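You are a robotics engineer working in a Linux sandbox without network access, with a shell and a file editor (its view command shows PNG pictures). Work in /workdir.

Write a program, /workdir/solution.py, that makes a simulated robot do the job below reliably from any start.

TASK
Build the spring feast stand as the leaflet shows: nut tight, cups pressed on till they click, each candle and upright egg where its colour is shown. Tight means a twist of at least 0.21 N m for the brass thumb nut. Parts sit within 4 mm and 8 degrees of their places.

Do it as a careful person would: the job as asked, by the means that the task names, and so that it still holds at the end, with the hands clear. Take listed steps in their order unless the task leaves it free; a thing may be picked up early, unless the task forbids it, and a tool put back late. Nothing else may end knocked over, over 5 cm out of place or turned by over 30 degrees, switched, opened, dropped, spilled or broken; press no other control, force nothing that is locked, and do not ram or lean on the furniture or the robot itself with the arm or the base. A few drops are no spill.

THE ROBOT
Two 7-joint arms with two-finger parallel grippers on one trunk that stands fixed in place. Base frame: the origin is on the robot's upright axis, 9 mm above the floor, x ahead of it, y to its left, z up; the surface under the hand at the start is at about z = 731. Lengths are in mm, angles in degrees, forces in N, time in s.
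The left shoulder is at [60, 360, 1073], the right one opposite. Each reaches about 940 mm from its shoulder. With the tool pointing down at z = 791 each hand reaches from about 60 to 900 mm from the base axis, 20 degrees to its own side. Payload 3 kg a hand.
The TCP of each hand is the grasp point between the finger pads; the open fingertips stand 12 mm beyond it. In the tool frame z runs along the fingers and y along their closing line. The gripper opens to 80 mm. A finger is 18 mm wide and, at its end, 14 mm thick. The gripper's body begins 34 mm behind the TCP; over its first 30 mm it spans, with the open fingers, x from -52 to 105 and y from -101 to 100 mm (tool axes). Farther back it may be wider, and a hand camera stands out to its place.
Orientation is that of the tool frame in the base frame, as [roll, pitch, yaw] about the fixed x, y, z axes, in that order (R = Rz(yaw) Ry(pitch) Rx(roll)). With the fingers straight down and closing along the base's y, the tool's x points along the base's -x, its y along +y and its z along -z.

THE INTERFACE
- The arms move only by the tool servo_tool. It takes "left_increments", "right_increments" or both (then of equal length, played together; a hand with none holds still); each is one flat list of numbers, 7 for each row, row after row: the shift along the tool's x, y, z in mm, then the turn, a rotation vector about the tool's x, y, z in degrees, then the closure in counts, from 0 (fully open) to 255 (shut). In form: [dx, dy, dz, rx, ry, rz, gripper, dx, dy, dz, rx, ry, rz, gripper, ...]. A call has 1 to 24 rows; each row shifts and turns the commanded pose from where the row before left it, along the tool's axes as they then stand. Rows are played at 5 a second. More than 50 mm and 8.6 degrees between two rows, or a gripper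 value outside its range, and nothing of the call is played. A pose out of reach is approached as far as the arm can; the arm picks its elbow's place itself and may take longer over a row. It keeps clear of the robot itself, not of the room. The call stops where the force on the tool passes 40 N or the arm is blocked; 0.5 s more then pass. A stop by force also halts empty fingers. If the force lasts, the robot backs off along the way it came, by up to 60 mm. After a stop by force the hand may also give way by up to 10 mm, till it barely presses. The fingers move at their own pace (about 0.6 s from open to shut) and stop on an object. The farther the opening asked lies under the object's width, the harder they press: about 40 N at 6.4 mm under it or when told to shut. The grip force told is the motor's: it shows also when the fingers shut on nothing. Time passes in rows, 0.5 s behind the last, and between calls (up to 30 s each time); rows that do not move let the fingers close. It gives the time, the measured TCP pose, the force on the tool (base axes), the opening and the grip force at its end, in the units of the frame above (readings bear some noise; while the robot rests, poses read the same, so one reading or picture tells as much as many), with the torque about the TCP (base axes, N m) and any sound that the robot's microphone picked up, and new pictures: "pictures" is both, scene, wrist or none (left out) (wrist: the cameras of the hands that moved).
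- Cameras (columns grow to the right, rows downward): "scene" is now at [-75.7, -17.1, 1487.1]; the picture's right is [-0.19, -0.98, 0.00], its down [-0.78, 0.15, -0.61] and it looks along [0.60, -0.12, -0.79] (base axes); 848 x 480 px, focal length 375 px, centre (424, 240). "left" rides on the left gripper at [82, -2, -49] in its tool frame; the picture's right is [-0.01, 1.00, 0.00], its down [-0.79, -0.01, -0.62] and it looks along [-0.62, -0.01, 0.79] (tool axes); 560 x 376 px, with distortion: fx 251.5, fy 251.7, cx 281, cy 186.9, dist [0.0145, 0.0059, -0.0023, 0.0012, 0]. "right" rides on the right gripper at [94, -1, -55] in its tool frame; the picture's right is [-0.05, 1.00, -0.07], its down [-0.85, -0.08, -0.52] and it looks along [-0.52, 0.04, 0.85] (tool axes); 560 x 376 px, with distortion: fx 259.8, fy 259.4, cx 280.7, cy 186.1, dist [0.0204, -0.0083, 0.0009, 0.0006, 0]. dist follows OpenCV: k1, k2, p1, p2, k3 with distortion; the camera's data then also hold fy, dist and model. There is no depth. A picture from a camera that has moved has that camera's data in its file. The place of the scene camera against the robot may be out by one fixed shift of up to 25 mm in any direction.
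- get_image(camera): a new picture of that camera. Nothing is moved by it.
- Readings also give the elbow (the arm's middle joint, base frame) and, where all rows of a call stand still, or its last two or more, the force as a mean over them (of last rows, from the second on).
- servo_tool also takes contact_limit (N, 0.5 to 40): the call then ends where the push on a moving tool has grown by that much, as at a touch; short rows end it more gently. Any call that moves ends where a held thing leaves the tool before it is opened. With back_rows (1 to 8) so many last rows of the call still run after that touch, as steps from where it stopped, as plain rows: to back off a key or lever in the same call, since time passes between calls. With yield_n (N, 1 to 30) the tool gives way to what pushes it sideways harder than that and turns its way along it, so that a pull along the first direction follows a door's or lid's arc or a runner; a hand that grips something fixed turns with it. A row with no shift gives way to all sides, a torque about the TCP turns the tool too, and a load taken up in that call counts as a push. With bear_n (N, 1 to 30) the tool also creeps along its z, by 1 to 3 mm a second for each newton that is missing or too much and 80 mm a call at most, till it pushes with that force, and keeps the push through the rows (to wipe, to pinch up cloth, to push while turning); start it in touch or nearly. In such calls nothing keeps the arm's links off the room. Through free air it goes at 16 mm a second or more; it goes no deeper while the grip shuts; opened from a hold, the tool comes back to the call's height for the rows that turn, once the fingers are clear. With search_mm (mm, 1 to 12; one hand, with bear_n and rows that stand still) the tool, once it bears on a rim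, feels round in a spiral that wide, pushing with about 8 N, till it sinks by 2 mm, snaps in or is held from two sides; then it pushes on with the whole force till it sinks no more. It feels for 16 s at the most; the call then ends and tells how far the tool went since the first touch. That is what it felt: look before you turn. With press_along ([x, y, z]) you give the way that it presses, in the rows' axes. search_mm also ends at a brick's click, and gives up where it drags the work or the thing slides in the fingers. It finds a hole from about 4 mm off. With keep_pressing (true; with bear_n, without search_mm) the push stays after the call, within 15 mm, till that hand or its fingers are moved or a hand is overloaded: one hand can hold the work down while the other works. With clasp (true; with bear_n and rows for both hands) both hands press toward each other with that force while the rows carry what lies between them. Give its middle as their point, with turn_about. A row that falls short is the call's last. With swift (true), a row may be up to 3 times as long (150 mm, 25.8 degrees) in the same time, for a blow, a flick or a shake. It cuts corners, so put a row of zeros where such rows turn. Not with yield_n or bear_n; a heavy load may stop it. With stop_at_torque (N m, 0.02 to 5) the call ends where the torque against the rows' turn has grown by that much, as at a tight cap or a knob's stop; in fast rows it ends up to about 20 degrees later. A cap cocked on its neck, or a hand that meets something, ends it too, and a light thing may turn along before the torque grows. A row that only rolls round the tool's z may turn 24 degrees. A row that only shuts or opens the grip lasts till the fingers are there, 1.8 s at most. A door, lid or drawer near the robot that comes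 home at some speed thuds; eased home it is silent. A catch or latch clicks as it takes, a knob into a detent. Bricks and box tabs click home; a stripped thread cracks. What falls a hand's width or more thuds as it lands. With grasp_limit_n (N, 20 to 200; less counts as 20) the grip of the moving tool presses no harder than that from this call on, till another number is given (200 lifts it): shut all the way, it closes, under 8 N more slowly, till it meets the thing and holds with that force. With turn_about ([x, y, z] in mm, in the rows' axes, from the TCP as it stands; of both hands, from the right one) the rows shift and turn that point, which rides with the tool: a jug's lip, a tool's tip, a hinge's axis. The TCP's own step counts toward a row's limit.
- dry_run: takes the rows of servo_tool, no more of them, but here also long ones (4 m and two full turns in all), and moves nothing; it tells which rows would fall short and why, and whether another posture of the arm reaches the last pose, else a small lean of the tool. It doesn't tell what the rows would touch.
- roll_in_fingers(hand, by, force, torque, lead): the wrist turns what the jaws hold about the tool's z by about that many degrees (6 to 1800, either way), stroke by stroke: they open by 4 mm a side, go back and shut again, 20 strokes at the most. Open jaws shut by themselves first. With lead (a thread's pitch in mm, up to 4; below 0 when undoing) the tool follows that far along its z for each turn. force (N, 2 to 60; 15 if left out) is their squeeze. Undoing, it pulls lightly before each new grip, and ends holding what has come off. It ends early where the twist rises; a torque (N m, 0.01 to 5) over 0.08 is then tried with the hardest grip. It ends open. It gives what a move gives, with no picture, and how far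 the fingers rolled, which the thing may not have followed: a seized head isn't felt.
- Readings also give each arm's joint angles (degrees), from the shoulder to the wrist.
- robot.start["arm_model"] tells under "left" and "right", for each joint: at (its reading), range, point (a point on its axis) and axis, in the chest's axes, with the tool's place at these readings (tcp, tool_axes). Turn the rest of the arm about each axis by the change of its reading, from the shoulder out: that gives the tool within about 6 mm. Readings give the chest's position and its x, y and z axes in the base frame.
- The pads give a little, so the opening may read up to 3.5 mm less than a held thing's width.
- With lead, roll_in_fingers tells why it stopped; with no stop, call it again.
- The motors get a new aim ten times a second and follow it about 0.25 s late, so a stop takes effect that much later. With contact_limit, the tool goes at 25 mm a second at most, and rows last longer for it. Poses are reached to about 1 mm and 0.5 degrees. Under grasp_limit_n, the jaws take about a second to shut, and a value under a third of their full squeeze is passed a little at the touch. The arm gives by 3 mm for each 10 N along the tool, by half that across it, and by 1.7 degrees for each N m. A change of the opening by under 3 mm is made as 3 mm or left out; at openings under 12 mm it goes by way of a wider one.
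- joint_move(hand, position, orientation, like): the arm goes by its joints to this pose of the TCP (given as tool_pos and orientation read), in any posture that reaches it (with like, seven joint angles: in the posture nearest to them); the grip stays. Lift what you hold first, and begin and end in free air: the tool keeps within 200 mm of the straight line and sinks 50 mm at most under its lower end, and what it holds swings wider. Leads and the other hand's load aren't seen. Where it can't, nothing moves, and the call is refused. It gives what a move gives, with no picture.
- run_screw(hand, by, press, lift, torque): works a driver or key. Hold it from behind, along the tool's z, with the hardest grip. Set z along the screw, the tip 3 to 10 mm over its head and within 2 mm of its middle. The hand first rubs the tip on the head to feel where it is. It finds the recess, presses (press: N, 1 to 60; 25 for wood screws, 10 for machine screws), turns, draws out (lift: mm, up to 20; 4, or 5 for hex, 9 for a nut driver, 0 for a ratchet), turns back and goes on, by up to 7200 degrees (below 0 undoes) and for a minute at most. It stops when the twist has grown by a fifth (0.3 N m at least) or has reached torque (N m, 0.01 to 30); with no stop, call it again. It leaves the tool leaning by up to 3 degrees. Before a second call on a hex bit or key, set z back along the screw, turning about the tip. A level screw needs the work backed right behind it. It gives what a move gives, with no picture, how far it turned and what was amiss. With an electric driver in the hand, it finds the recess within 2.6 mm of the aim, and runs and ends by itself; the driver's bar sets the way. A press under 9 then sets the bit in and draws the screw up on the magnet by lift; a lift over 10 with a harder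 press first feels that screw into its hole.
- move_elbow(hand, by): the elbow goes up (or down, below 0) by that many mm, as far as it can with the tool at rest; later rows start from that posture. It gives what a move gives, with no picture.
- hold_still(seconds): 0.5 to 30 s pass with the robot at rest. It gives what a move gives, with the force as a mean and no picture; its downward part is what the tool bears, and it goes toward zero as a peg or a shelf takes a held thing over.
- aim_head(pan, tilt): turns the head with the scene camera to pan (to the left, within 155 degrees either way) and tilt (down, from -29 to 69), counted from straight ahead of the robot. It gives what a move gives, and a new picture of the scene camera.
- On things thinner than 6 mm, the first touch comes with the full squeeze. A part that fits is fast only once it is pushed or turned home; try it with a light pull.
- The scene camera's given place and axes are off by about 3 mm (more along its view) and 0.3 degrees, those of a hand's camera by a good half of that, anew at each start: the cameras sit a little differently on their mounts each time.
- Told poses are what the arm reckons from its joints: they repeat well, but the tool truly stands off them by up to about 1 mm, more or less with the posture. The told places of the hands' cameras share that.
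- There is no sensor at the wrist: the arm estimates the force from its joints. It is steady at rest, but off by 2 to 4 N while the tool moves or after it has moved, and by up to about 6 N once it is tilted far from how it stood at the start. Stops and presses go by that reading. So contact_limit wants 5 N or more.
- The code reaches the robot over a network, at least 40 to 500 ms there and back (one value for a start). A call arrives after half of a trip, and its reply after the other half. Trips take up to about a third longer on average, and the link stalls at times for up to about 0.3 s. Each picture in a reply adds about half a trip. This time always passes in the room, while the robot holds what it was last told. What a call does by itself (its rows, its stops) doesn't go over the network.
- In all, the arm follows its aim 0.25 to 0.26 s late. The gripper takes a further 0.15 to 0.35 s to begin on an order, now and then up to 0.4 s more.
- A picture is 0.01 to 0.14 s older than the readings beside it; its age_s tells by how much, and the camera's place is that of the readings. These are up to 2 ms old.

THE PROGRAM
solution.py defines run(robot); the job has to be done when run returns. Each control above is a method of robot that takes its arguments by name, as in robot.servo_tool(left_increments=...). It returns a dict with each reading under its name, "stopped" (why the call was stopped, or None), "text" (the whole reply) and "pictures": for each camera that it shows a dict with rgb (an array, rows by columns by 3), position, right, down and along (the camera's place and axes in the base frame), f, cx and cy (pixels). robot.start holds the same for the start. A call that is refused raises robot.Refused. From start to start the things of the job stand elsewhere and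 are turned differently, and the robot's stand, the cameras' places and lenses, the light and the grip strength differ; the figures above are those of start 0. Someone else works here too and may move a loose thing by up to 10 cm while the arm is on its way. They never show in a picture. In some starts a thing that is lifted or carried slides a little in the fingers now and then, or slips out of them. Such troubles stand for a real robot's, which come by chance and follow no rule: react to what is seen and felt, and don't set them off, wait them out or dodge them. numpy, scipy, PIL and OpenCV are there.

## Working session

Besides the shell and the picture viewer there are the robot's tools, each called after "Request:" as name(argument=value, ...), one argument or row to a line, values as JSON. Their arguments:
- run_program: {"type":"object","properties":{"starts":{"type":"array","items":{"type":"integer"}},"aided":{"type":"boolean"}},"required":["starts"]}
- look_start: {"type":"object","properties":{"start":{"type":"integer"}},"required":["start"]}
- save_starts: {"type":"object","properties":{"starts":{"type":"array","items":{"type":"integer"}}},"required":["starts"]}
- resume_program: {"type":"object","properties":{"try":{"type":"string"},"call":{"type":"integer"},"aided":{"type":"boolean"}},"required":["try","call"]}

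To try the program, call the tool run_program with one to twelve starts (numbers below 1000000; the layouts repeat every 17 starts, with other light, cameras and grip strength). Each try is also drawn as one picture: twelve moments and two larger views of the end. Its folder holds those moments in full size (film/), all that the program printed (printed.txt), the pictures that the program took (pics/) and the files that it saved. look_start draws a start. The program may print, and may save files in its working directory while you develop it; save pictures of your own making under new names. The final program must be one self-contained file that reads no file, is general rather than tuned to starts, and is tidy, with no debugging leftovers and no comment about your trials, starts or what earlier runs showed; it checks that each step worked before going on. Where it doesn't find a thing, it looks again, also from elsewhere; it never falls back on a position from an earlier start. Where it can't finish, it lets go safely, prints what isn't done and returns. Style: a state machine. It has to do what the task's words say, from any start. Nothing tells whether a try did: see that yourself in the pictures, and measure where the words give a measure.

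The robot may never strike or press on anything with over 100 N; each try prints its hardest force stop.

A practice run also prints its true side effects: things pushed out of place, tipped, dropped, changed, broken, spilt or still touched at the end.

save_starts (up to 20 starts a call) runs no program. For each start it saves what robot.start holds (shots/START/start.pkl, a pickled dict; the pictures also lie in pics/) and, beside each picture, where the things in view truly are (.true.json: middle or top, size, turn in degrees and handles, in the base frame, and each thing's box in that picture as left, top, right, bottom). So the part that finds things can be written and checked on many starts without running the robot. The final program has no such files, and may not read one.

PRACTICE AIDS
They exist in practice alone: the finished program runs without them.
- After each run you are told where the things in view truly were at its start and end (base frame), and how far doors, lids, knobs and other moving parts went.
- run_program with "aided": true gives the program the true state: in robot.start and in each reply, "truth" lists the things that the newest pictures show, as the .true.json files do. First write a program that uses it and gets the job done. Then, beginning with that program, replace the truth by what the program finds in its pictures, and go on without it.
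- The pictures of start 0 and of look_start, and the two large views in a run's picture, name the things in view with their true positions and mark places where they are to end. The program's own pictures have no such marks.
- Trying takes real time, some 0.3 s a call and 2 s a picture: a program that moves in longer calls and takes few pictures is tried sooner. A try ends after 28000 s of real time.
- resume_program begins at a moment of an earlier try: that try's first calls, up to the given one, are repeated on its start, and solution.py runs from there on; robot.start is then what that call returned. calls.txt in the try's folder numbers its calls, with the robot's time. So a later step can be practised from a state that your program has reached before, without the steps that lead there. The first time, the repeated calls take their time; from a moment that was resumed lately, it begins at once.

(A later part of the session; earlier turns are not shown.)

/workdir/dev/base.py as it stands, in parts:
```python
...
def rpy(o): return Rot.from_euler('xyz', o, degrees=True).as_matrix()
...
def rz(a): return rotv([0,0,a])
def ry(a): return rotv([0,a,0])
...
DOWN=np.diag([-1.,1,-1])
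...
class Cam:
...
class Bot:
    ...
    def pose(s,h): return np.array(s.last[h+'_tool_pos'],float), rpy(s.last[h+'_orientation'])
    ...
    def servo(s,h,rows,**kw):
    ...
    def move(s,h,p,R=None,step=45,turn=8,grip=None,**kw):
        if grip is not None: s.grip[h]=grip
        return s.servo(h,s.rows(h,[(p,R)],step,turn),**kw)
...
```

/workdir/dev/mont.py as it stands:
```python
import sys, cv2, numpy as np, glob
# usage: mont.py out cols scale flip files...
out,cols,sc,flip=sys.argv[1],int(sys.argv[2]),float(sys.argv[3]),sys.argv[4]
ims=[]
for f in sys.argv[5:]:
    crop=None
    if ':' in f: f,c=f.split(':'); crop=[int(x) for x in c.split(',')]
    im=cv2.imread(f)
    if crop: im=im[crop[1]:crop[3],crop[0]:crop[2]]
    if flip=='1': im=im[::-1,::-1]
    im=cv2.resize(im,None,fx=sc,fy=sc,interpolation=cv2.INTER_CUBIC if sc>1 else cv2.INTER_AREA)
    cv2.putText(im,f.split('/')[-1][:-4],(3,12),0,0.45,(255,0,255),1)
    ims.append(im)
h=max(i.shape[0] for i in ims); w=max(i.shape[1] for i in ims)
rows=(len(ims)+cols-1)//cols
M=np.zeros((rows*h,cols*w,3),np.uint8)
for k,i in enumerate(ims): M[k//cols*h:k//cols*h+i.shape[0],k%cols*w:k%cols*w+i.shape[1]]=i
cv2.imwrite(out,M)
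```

View /workdir/v/a.png

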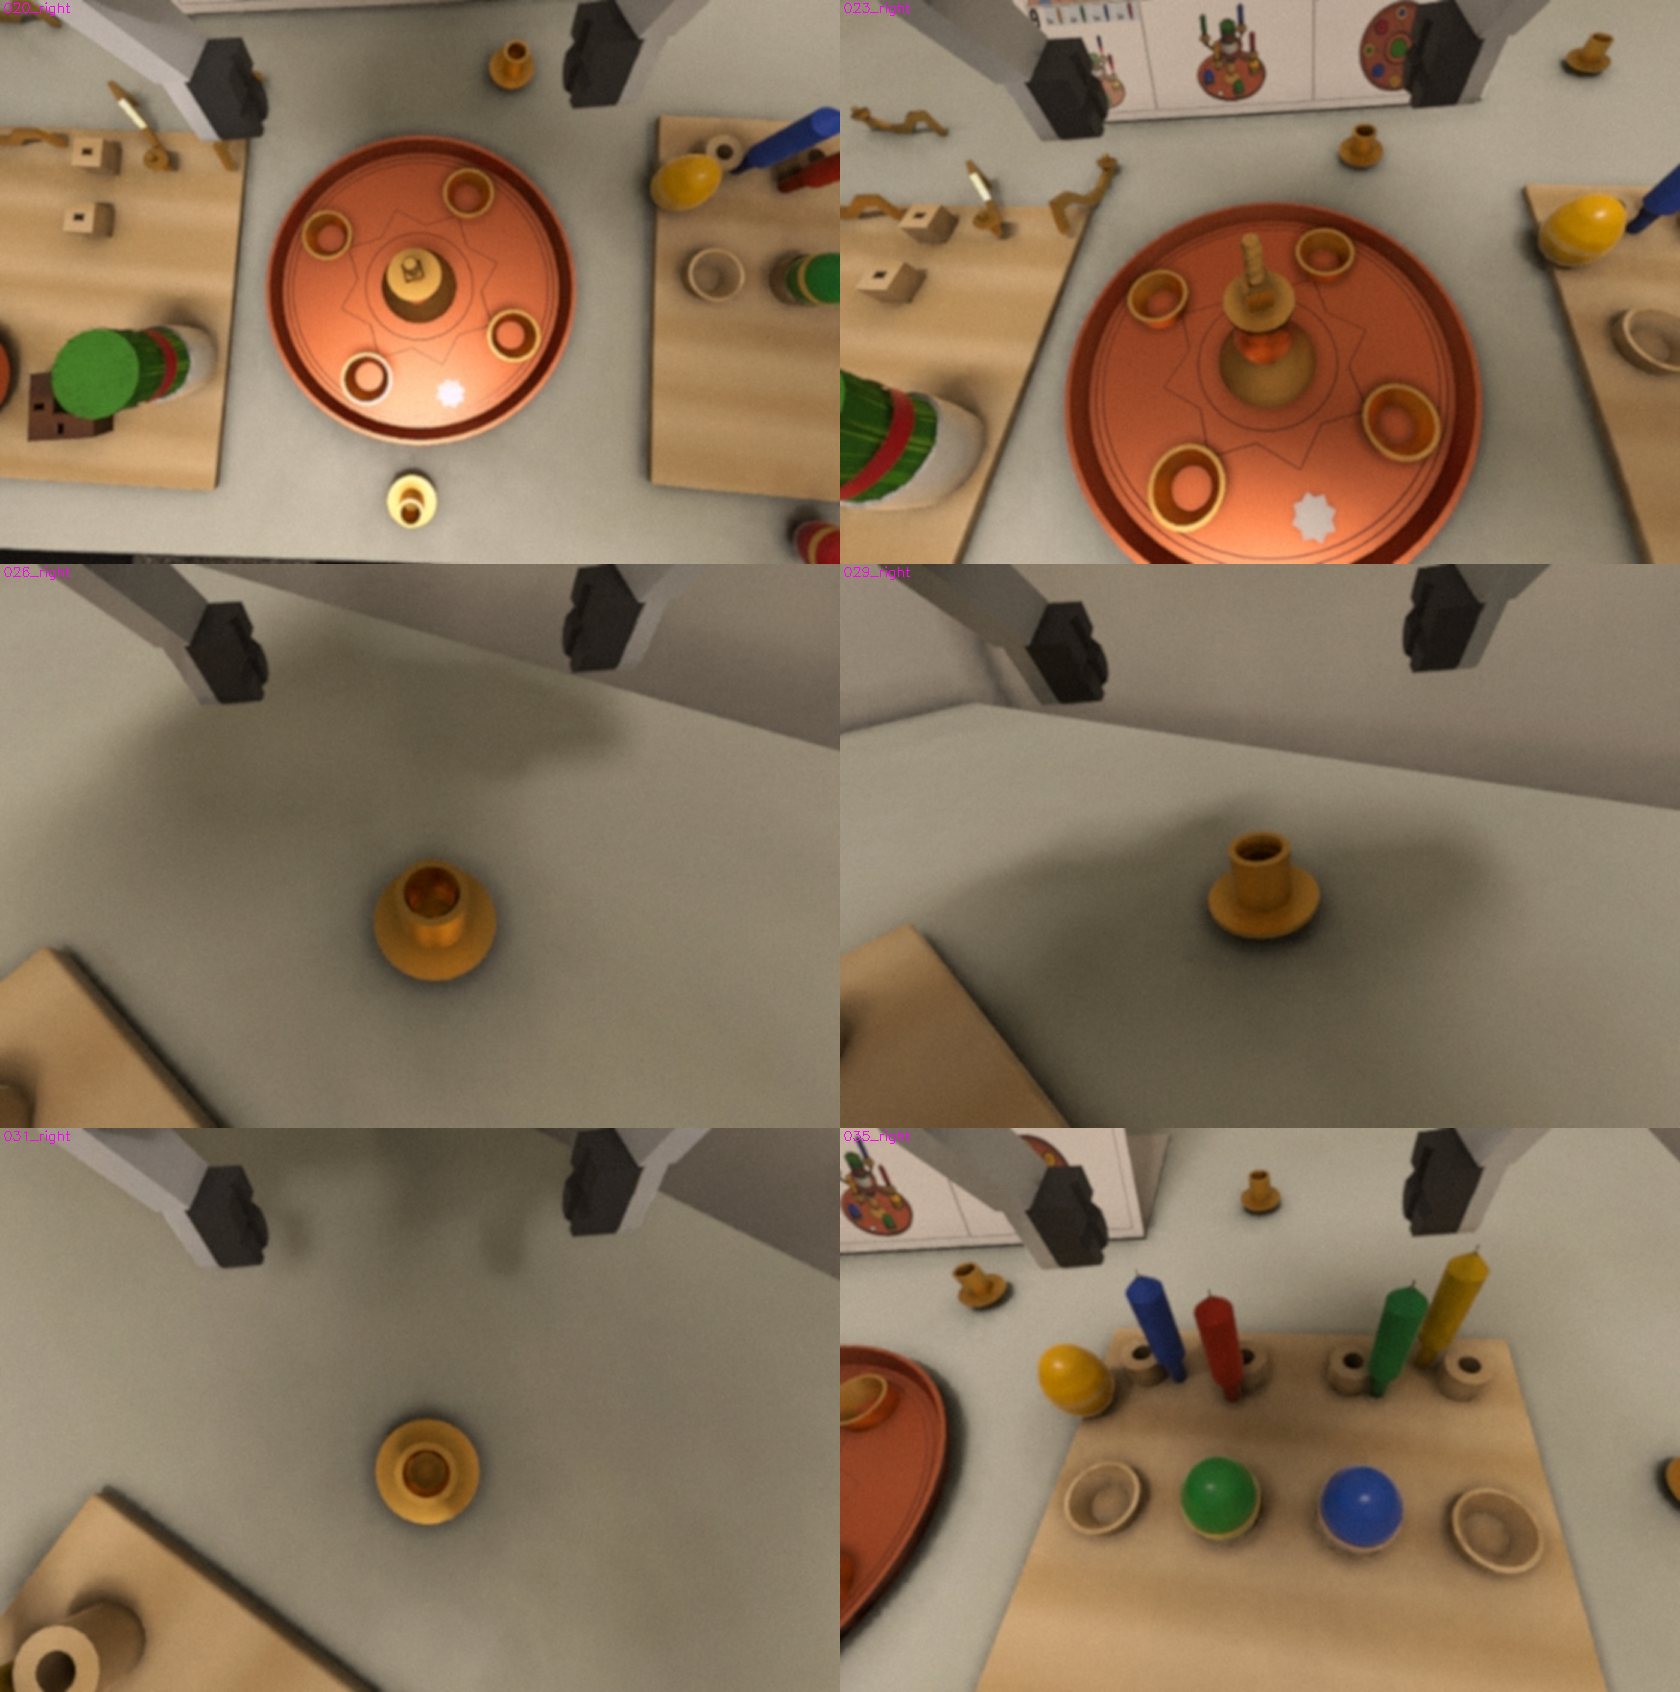

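View /workdir/v/b.png

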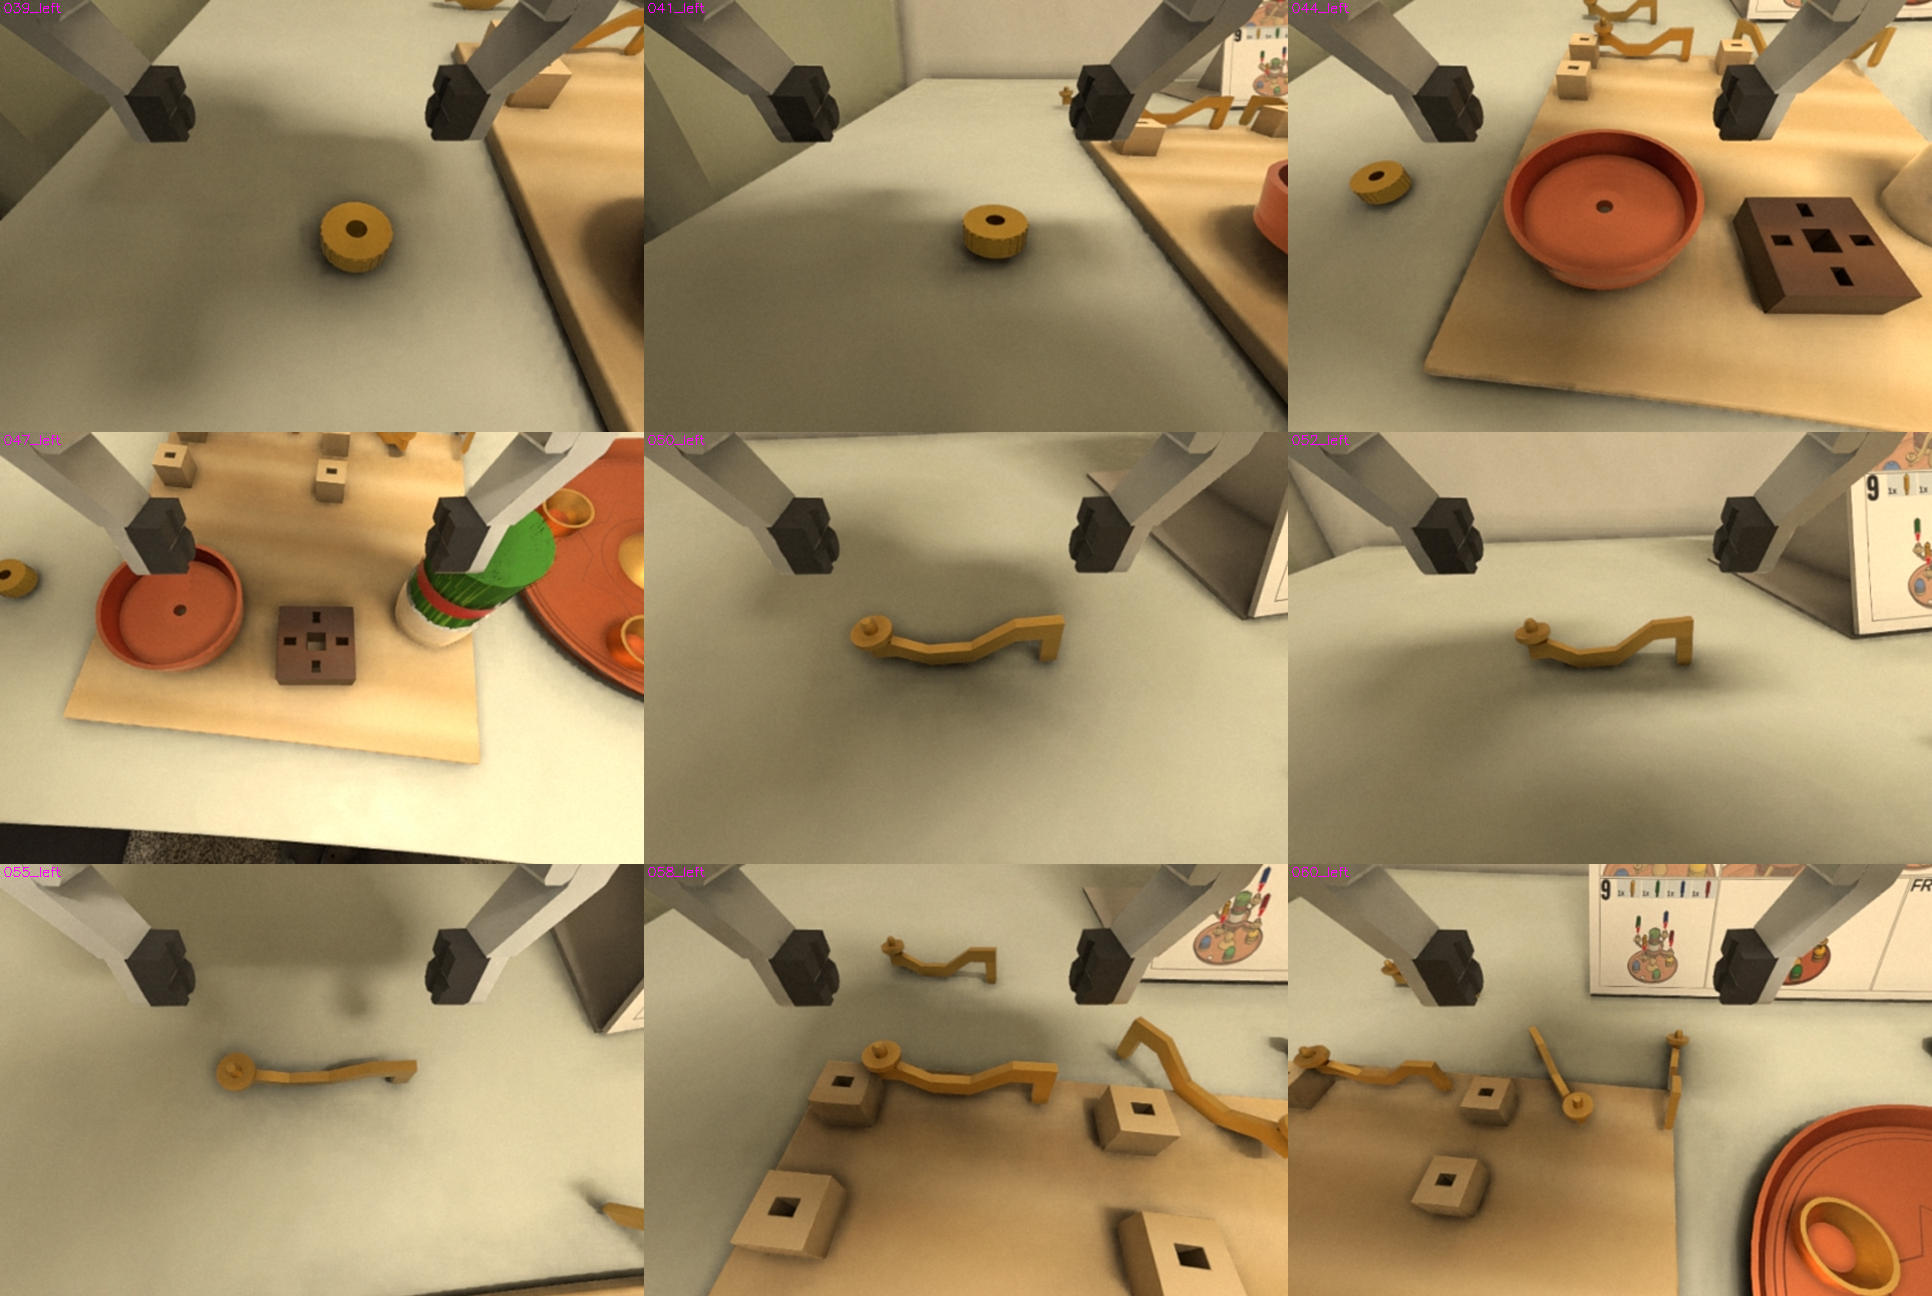

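```bash
cd /workdir
python3 -c "
import sys; sys.path.insert(0,'dev')
from base import *
np.set_printoptions(precision=2,suppress=True,linewidth=200)
for i in range(20):
    s=pickle.load(open(f'shots/{i}/start.pkl','rb'))
    o=[i]
    for h in ('left','right'):
        c=Cam(s['pictures'][h]); p=np.array(s[h+'_tool_pos']);R=rpy(s[h+'_orientation'])
        o+=[p.round().astype(int),np.round(s[h+'_orientation']).astype(int)[2],(R.T@(c.p-p)).round().astype(int),(R.T@c.R)[:,2],int(c.K[0,0])]
    print(*o, s['pictures']['left']['rgb'].shape)
"
python3 dev/mont.py v/a.png 3 5 1 runs/003_start0/pics/058_left.png:190,160,310,240 runs/003_start0/pics/029_right.png:220,140,340,220 runs/003_start0/pics/023_right.png:220,145,340,225 runs/003_start0/pics/055_left.png:100,240,220,320 runs/003_start0/pics/055_left.png:360,240,480,320 runs/003_start0/pics/052_left.png:270,160,390,240
```

```text
0 [ 649  131 1020] -180 [ 81   0 -49] [-0.61 -0.01  0.79] 251 [ 492 -318 1072] -180 [ 93   0 -53] [-0.52  0.03  0.85] 259 (376, 560, 3)
1 [ 606  241 1028] -180 [ 88   0 -48] [-0.53  0.04  0.85] 237 [ 548 -287 1062] -180 [ 87  -4 -50] [-0.62 -0.03  0.79] 246 (376, 560, 3)
2 [ 538  101 1078] -180 [ 84   1 -48] [-0.53 -0.07  0.84] 272 [ 553 -335 1073] -180 [ 82   4 -48] [-0.51  0.04  0.86] 248 (376, 560, 3)
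3 [ 634   22 1074] -180 [ 85   1 -50] [-0.61 -0.    0.79] 251 [ 467 -420 1016] 180 [ 90   5 -53] [-0.49  0.01  0.87] 258 (376, 560, 3)
4 [618  33 996] -180 [ 87  -1 -55] [-0.63  0.01  0.78] 282 [ 436 -438  984] 180 [ 81   3 -47] [-0.54 -0.05  0.84] 245 (376, 560, 3)
5 [ 572  253 1004] 180 [ 84   4 -51] [-0.51 -0.04  0.86] 260 [ 535 -207 1022] -180 [ 90  -4 -53] [-0.59 -0.    0.81] 253 (376, 560, 3)
6 [ 483   48 1021] 180 [ 85   2 -49] [-0.59  0.06  0.81] 254 [ 575 -391 1048] -180 [ 86  -5 -49] [-0.61  0.    0.79] 225 (376, 560, 3)
7 [ 527  180 1010] -180 [ 90  -2 -50] [-0.61 -0.06  0.79] 281 [ 494 -235 1092] -180 [ 91  -2 -51] [-0.62 -0.02  0.78] 274 (376, 560, 3)
8 [ 483   51 1009] 180 [ 84  -1 -52] [-0.53  0.01  0.85] 281 [ 482 -329 1082] 180 [ 90   4 -48] [-0.51 -0.01  0.86] 268 (376, 560, 3)
9 [ 531  118 1084] 180 [ 91  -2 -51] [-0.63  0.06  0.78] 256 [ 570 -401  984] 180 [ 88   2 -47] [-0.53  0.07  0.84] 256 (376, 560, 3)
10 [ 538  250 1031] -180 [ 83  -4 -51] [-0.56 -0.04  0.83] 244 [ 534 -208 1034] 180 [ 83   1 -48] [-0.55 -0.01  0.84] 300 (376, 560, 3)
11 [ 535  248 1077] 180 [ 84   7 -53] [-0.55  0.06  0.84] 257 [ 538 -246 1050] -180 [ 93   2 -53] [-0.63 -0.01  0.78] 250 (376, 560, 3)
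12 [ 530  180 1042] -180 [ 83  -3 -50] [-0.6  -0.04  0.8 ] 291 [ 464 -280 1029] 180 [ 93  -1 -51] [-0.59 -0.03  0.81] 269 (376, 560, 3)
13 [ 407   54 1086] -180 [ 86   1 -50] [-0.59  0.03  0.81] 258 [ 507 -404 1094] -180 [ 82   2 -48] [-0.61  0.07  0.79] 253 (376, 560, 3)
14 [512 232 994] -180 [ 91   6 -52] [-0.49 -0.01  0.87] 297 [ 648 -137 1060] 180 [ 90  -4 -49] [-0.6   0.06  0.79] 300 (376, 560, 3)
15 [ 528  324 1062] 180 [ 85  -3 -51] [-0.53  0.02  0.85] 234 [ 566 -176  995] -180 [ 86  -1 -50] [-0.52  0.02  0.86] 297 (376, 560, 3)
16 [ 600  267 1005] -180 [ 90  -2 -55] [-0.59  0.01  0.81] 280 [ 449 -250 1042] -180 [ 91   6 -51] [-0.63  0.    0.78] 256 (376, 560, 3)
17 [481  59 983] -180 [ 80   4 -49] [-0.59  0.02  0.8 ] 278 [ 478 -342 1073] -180 [ 89   3 -53] [-0.55 -0.06  0.83] 279 (376, 560, 3)
18 [ 550  219 1079] 180 [ 87   6 -55] [-0.59 -0.05  0.81] 260 [ 632 -291 1052] 180 [ 84   3 -49] [-0.56  0.05  0.83] 274 (376, 560, 3)
19 [ 406   61 1075] 180 [ 87   0 -49] [-0.57 -0.06  0.82] 235 [ 545 -294 1004] -180 [ 84   6 -51] [-0.52  0.02  0.86] 274 (376, 560, 3)
```

View /workdir/v/a.png

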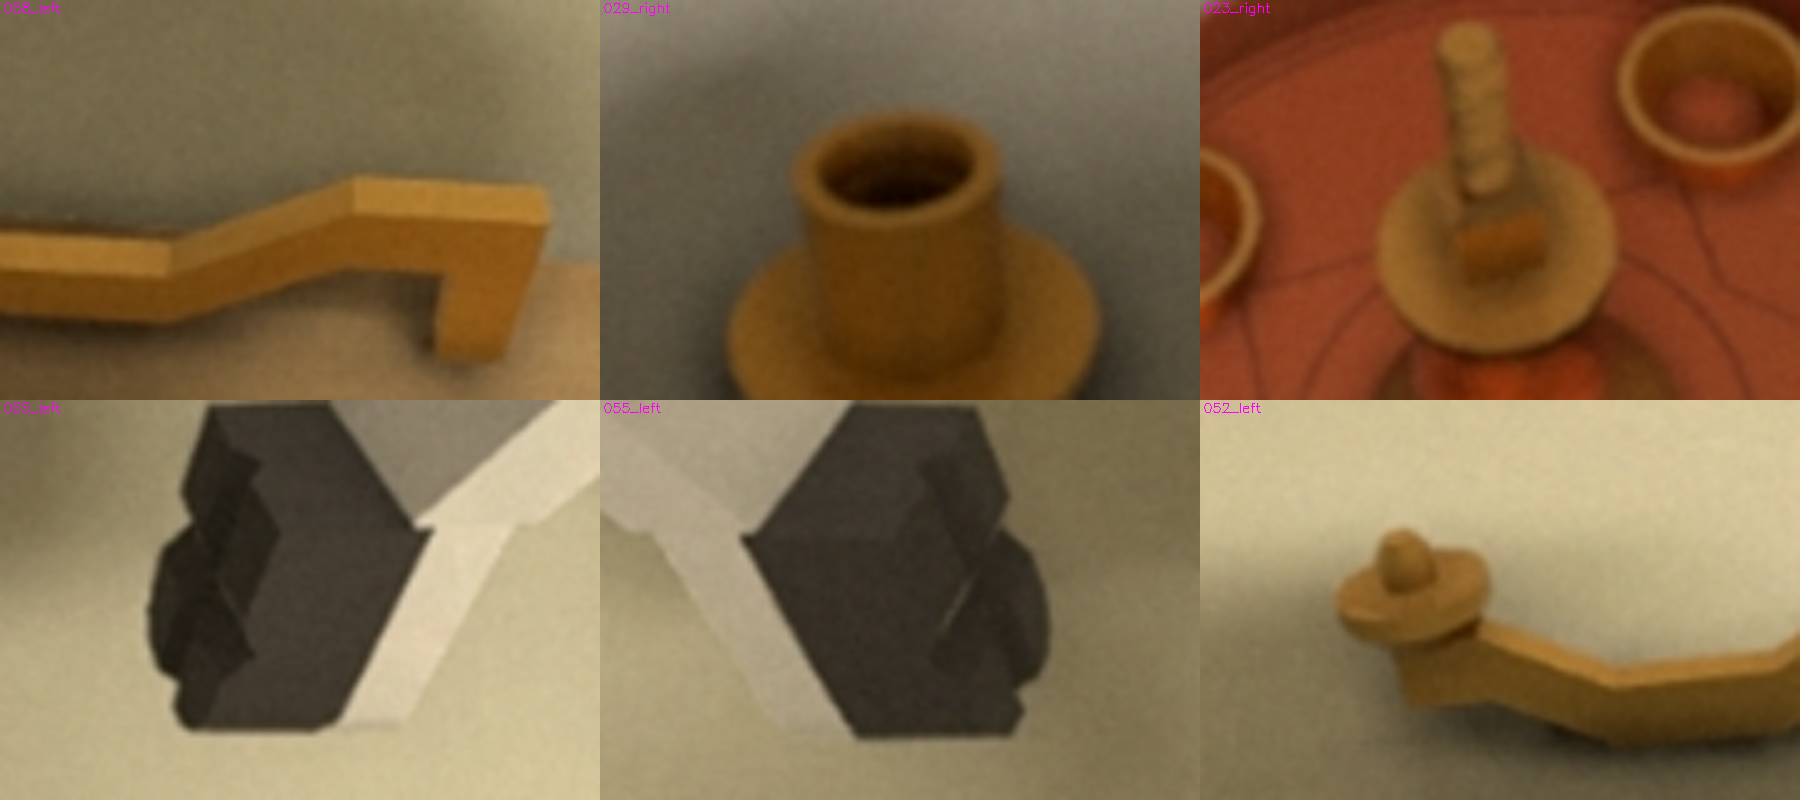

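```bash
cd /workdir && cat > dev/e2.py <<'EOF'
def run(robot):
    b=Bot(robot); truth={}
    def shot(h):
        c=b.shot(h)
        for t in b.truth or []: truth[(t['name'],tuple(t['centre']))]=t
    def go(h,p,tilt,yaw=0):
        a=b.mount[h][1][:,2]; own=math.degrees(math.atan2(-a[0],a[2]))
        rows=b.rows(h,[(p,rz(yaw)@ry(own-tilt)@DOWN)])
        b.servo(h,rows+[[0]*7])
        print(h,p,b.last[h+'_tool_pos'],b.last[h+'_joint angles'],b.last[h+'_wrist_force'])
    for h,sg in (('left',1),('right',-1)):
        p,R=b.pose(h); b.move(h,[p[0],p[1],1070]); go(h,[500,sg*600,1070],35)
    for h,sg in (('left',1),('right',-1)):
        for p,t in (([640,600,1050],20),([620,360,1050],20),([600,120,1050],25),([430,120,980],10),([430,360,980],10),([430,600,980],10)):
            go(h,[p[0],sg*p[1],p[2]],t); shot(h)
    pickle.dump(list(truth.values()),open('truth.pkl','wb'))
EOF
cat dev/base.py dev/e2.py > solution.py
```

```text
(no output)
```

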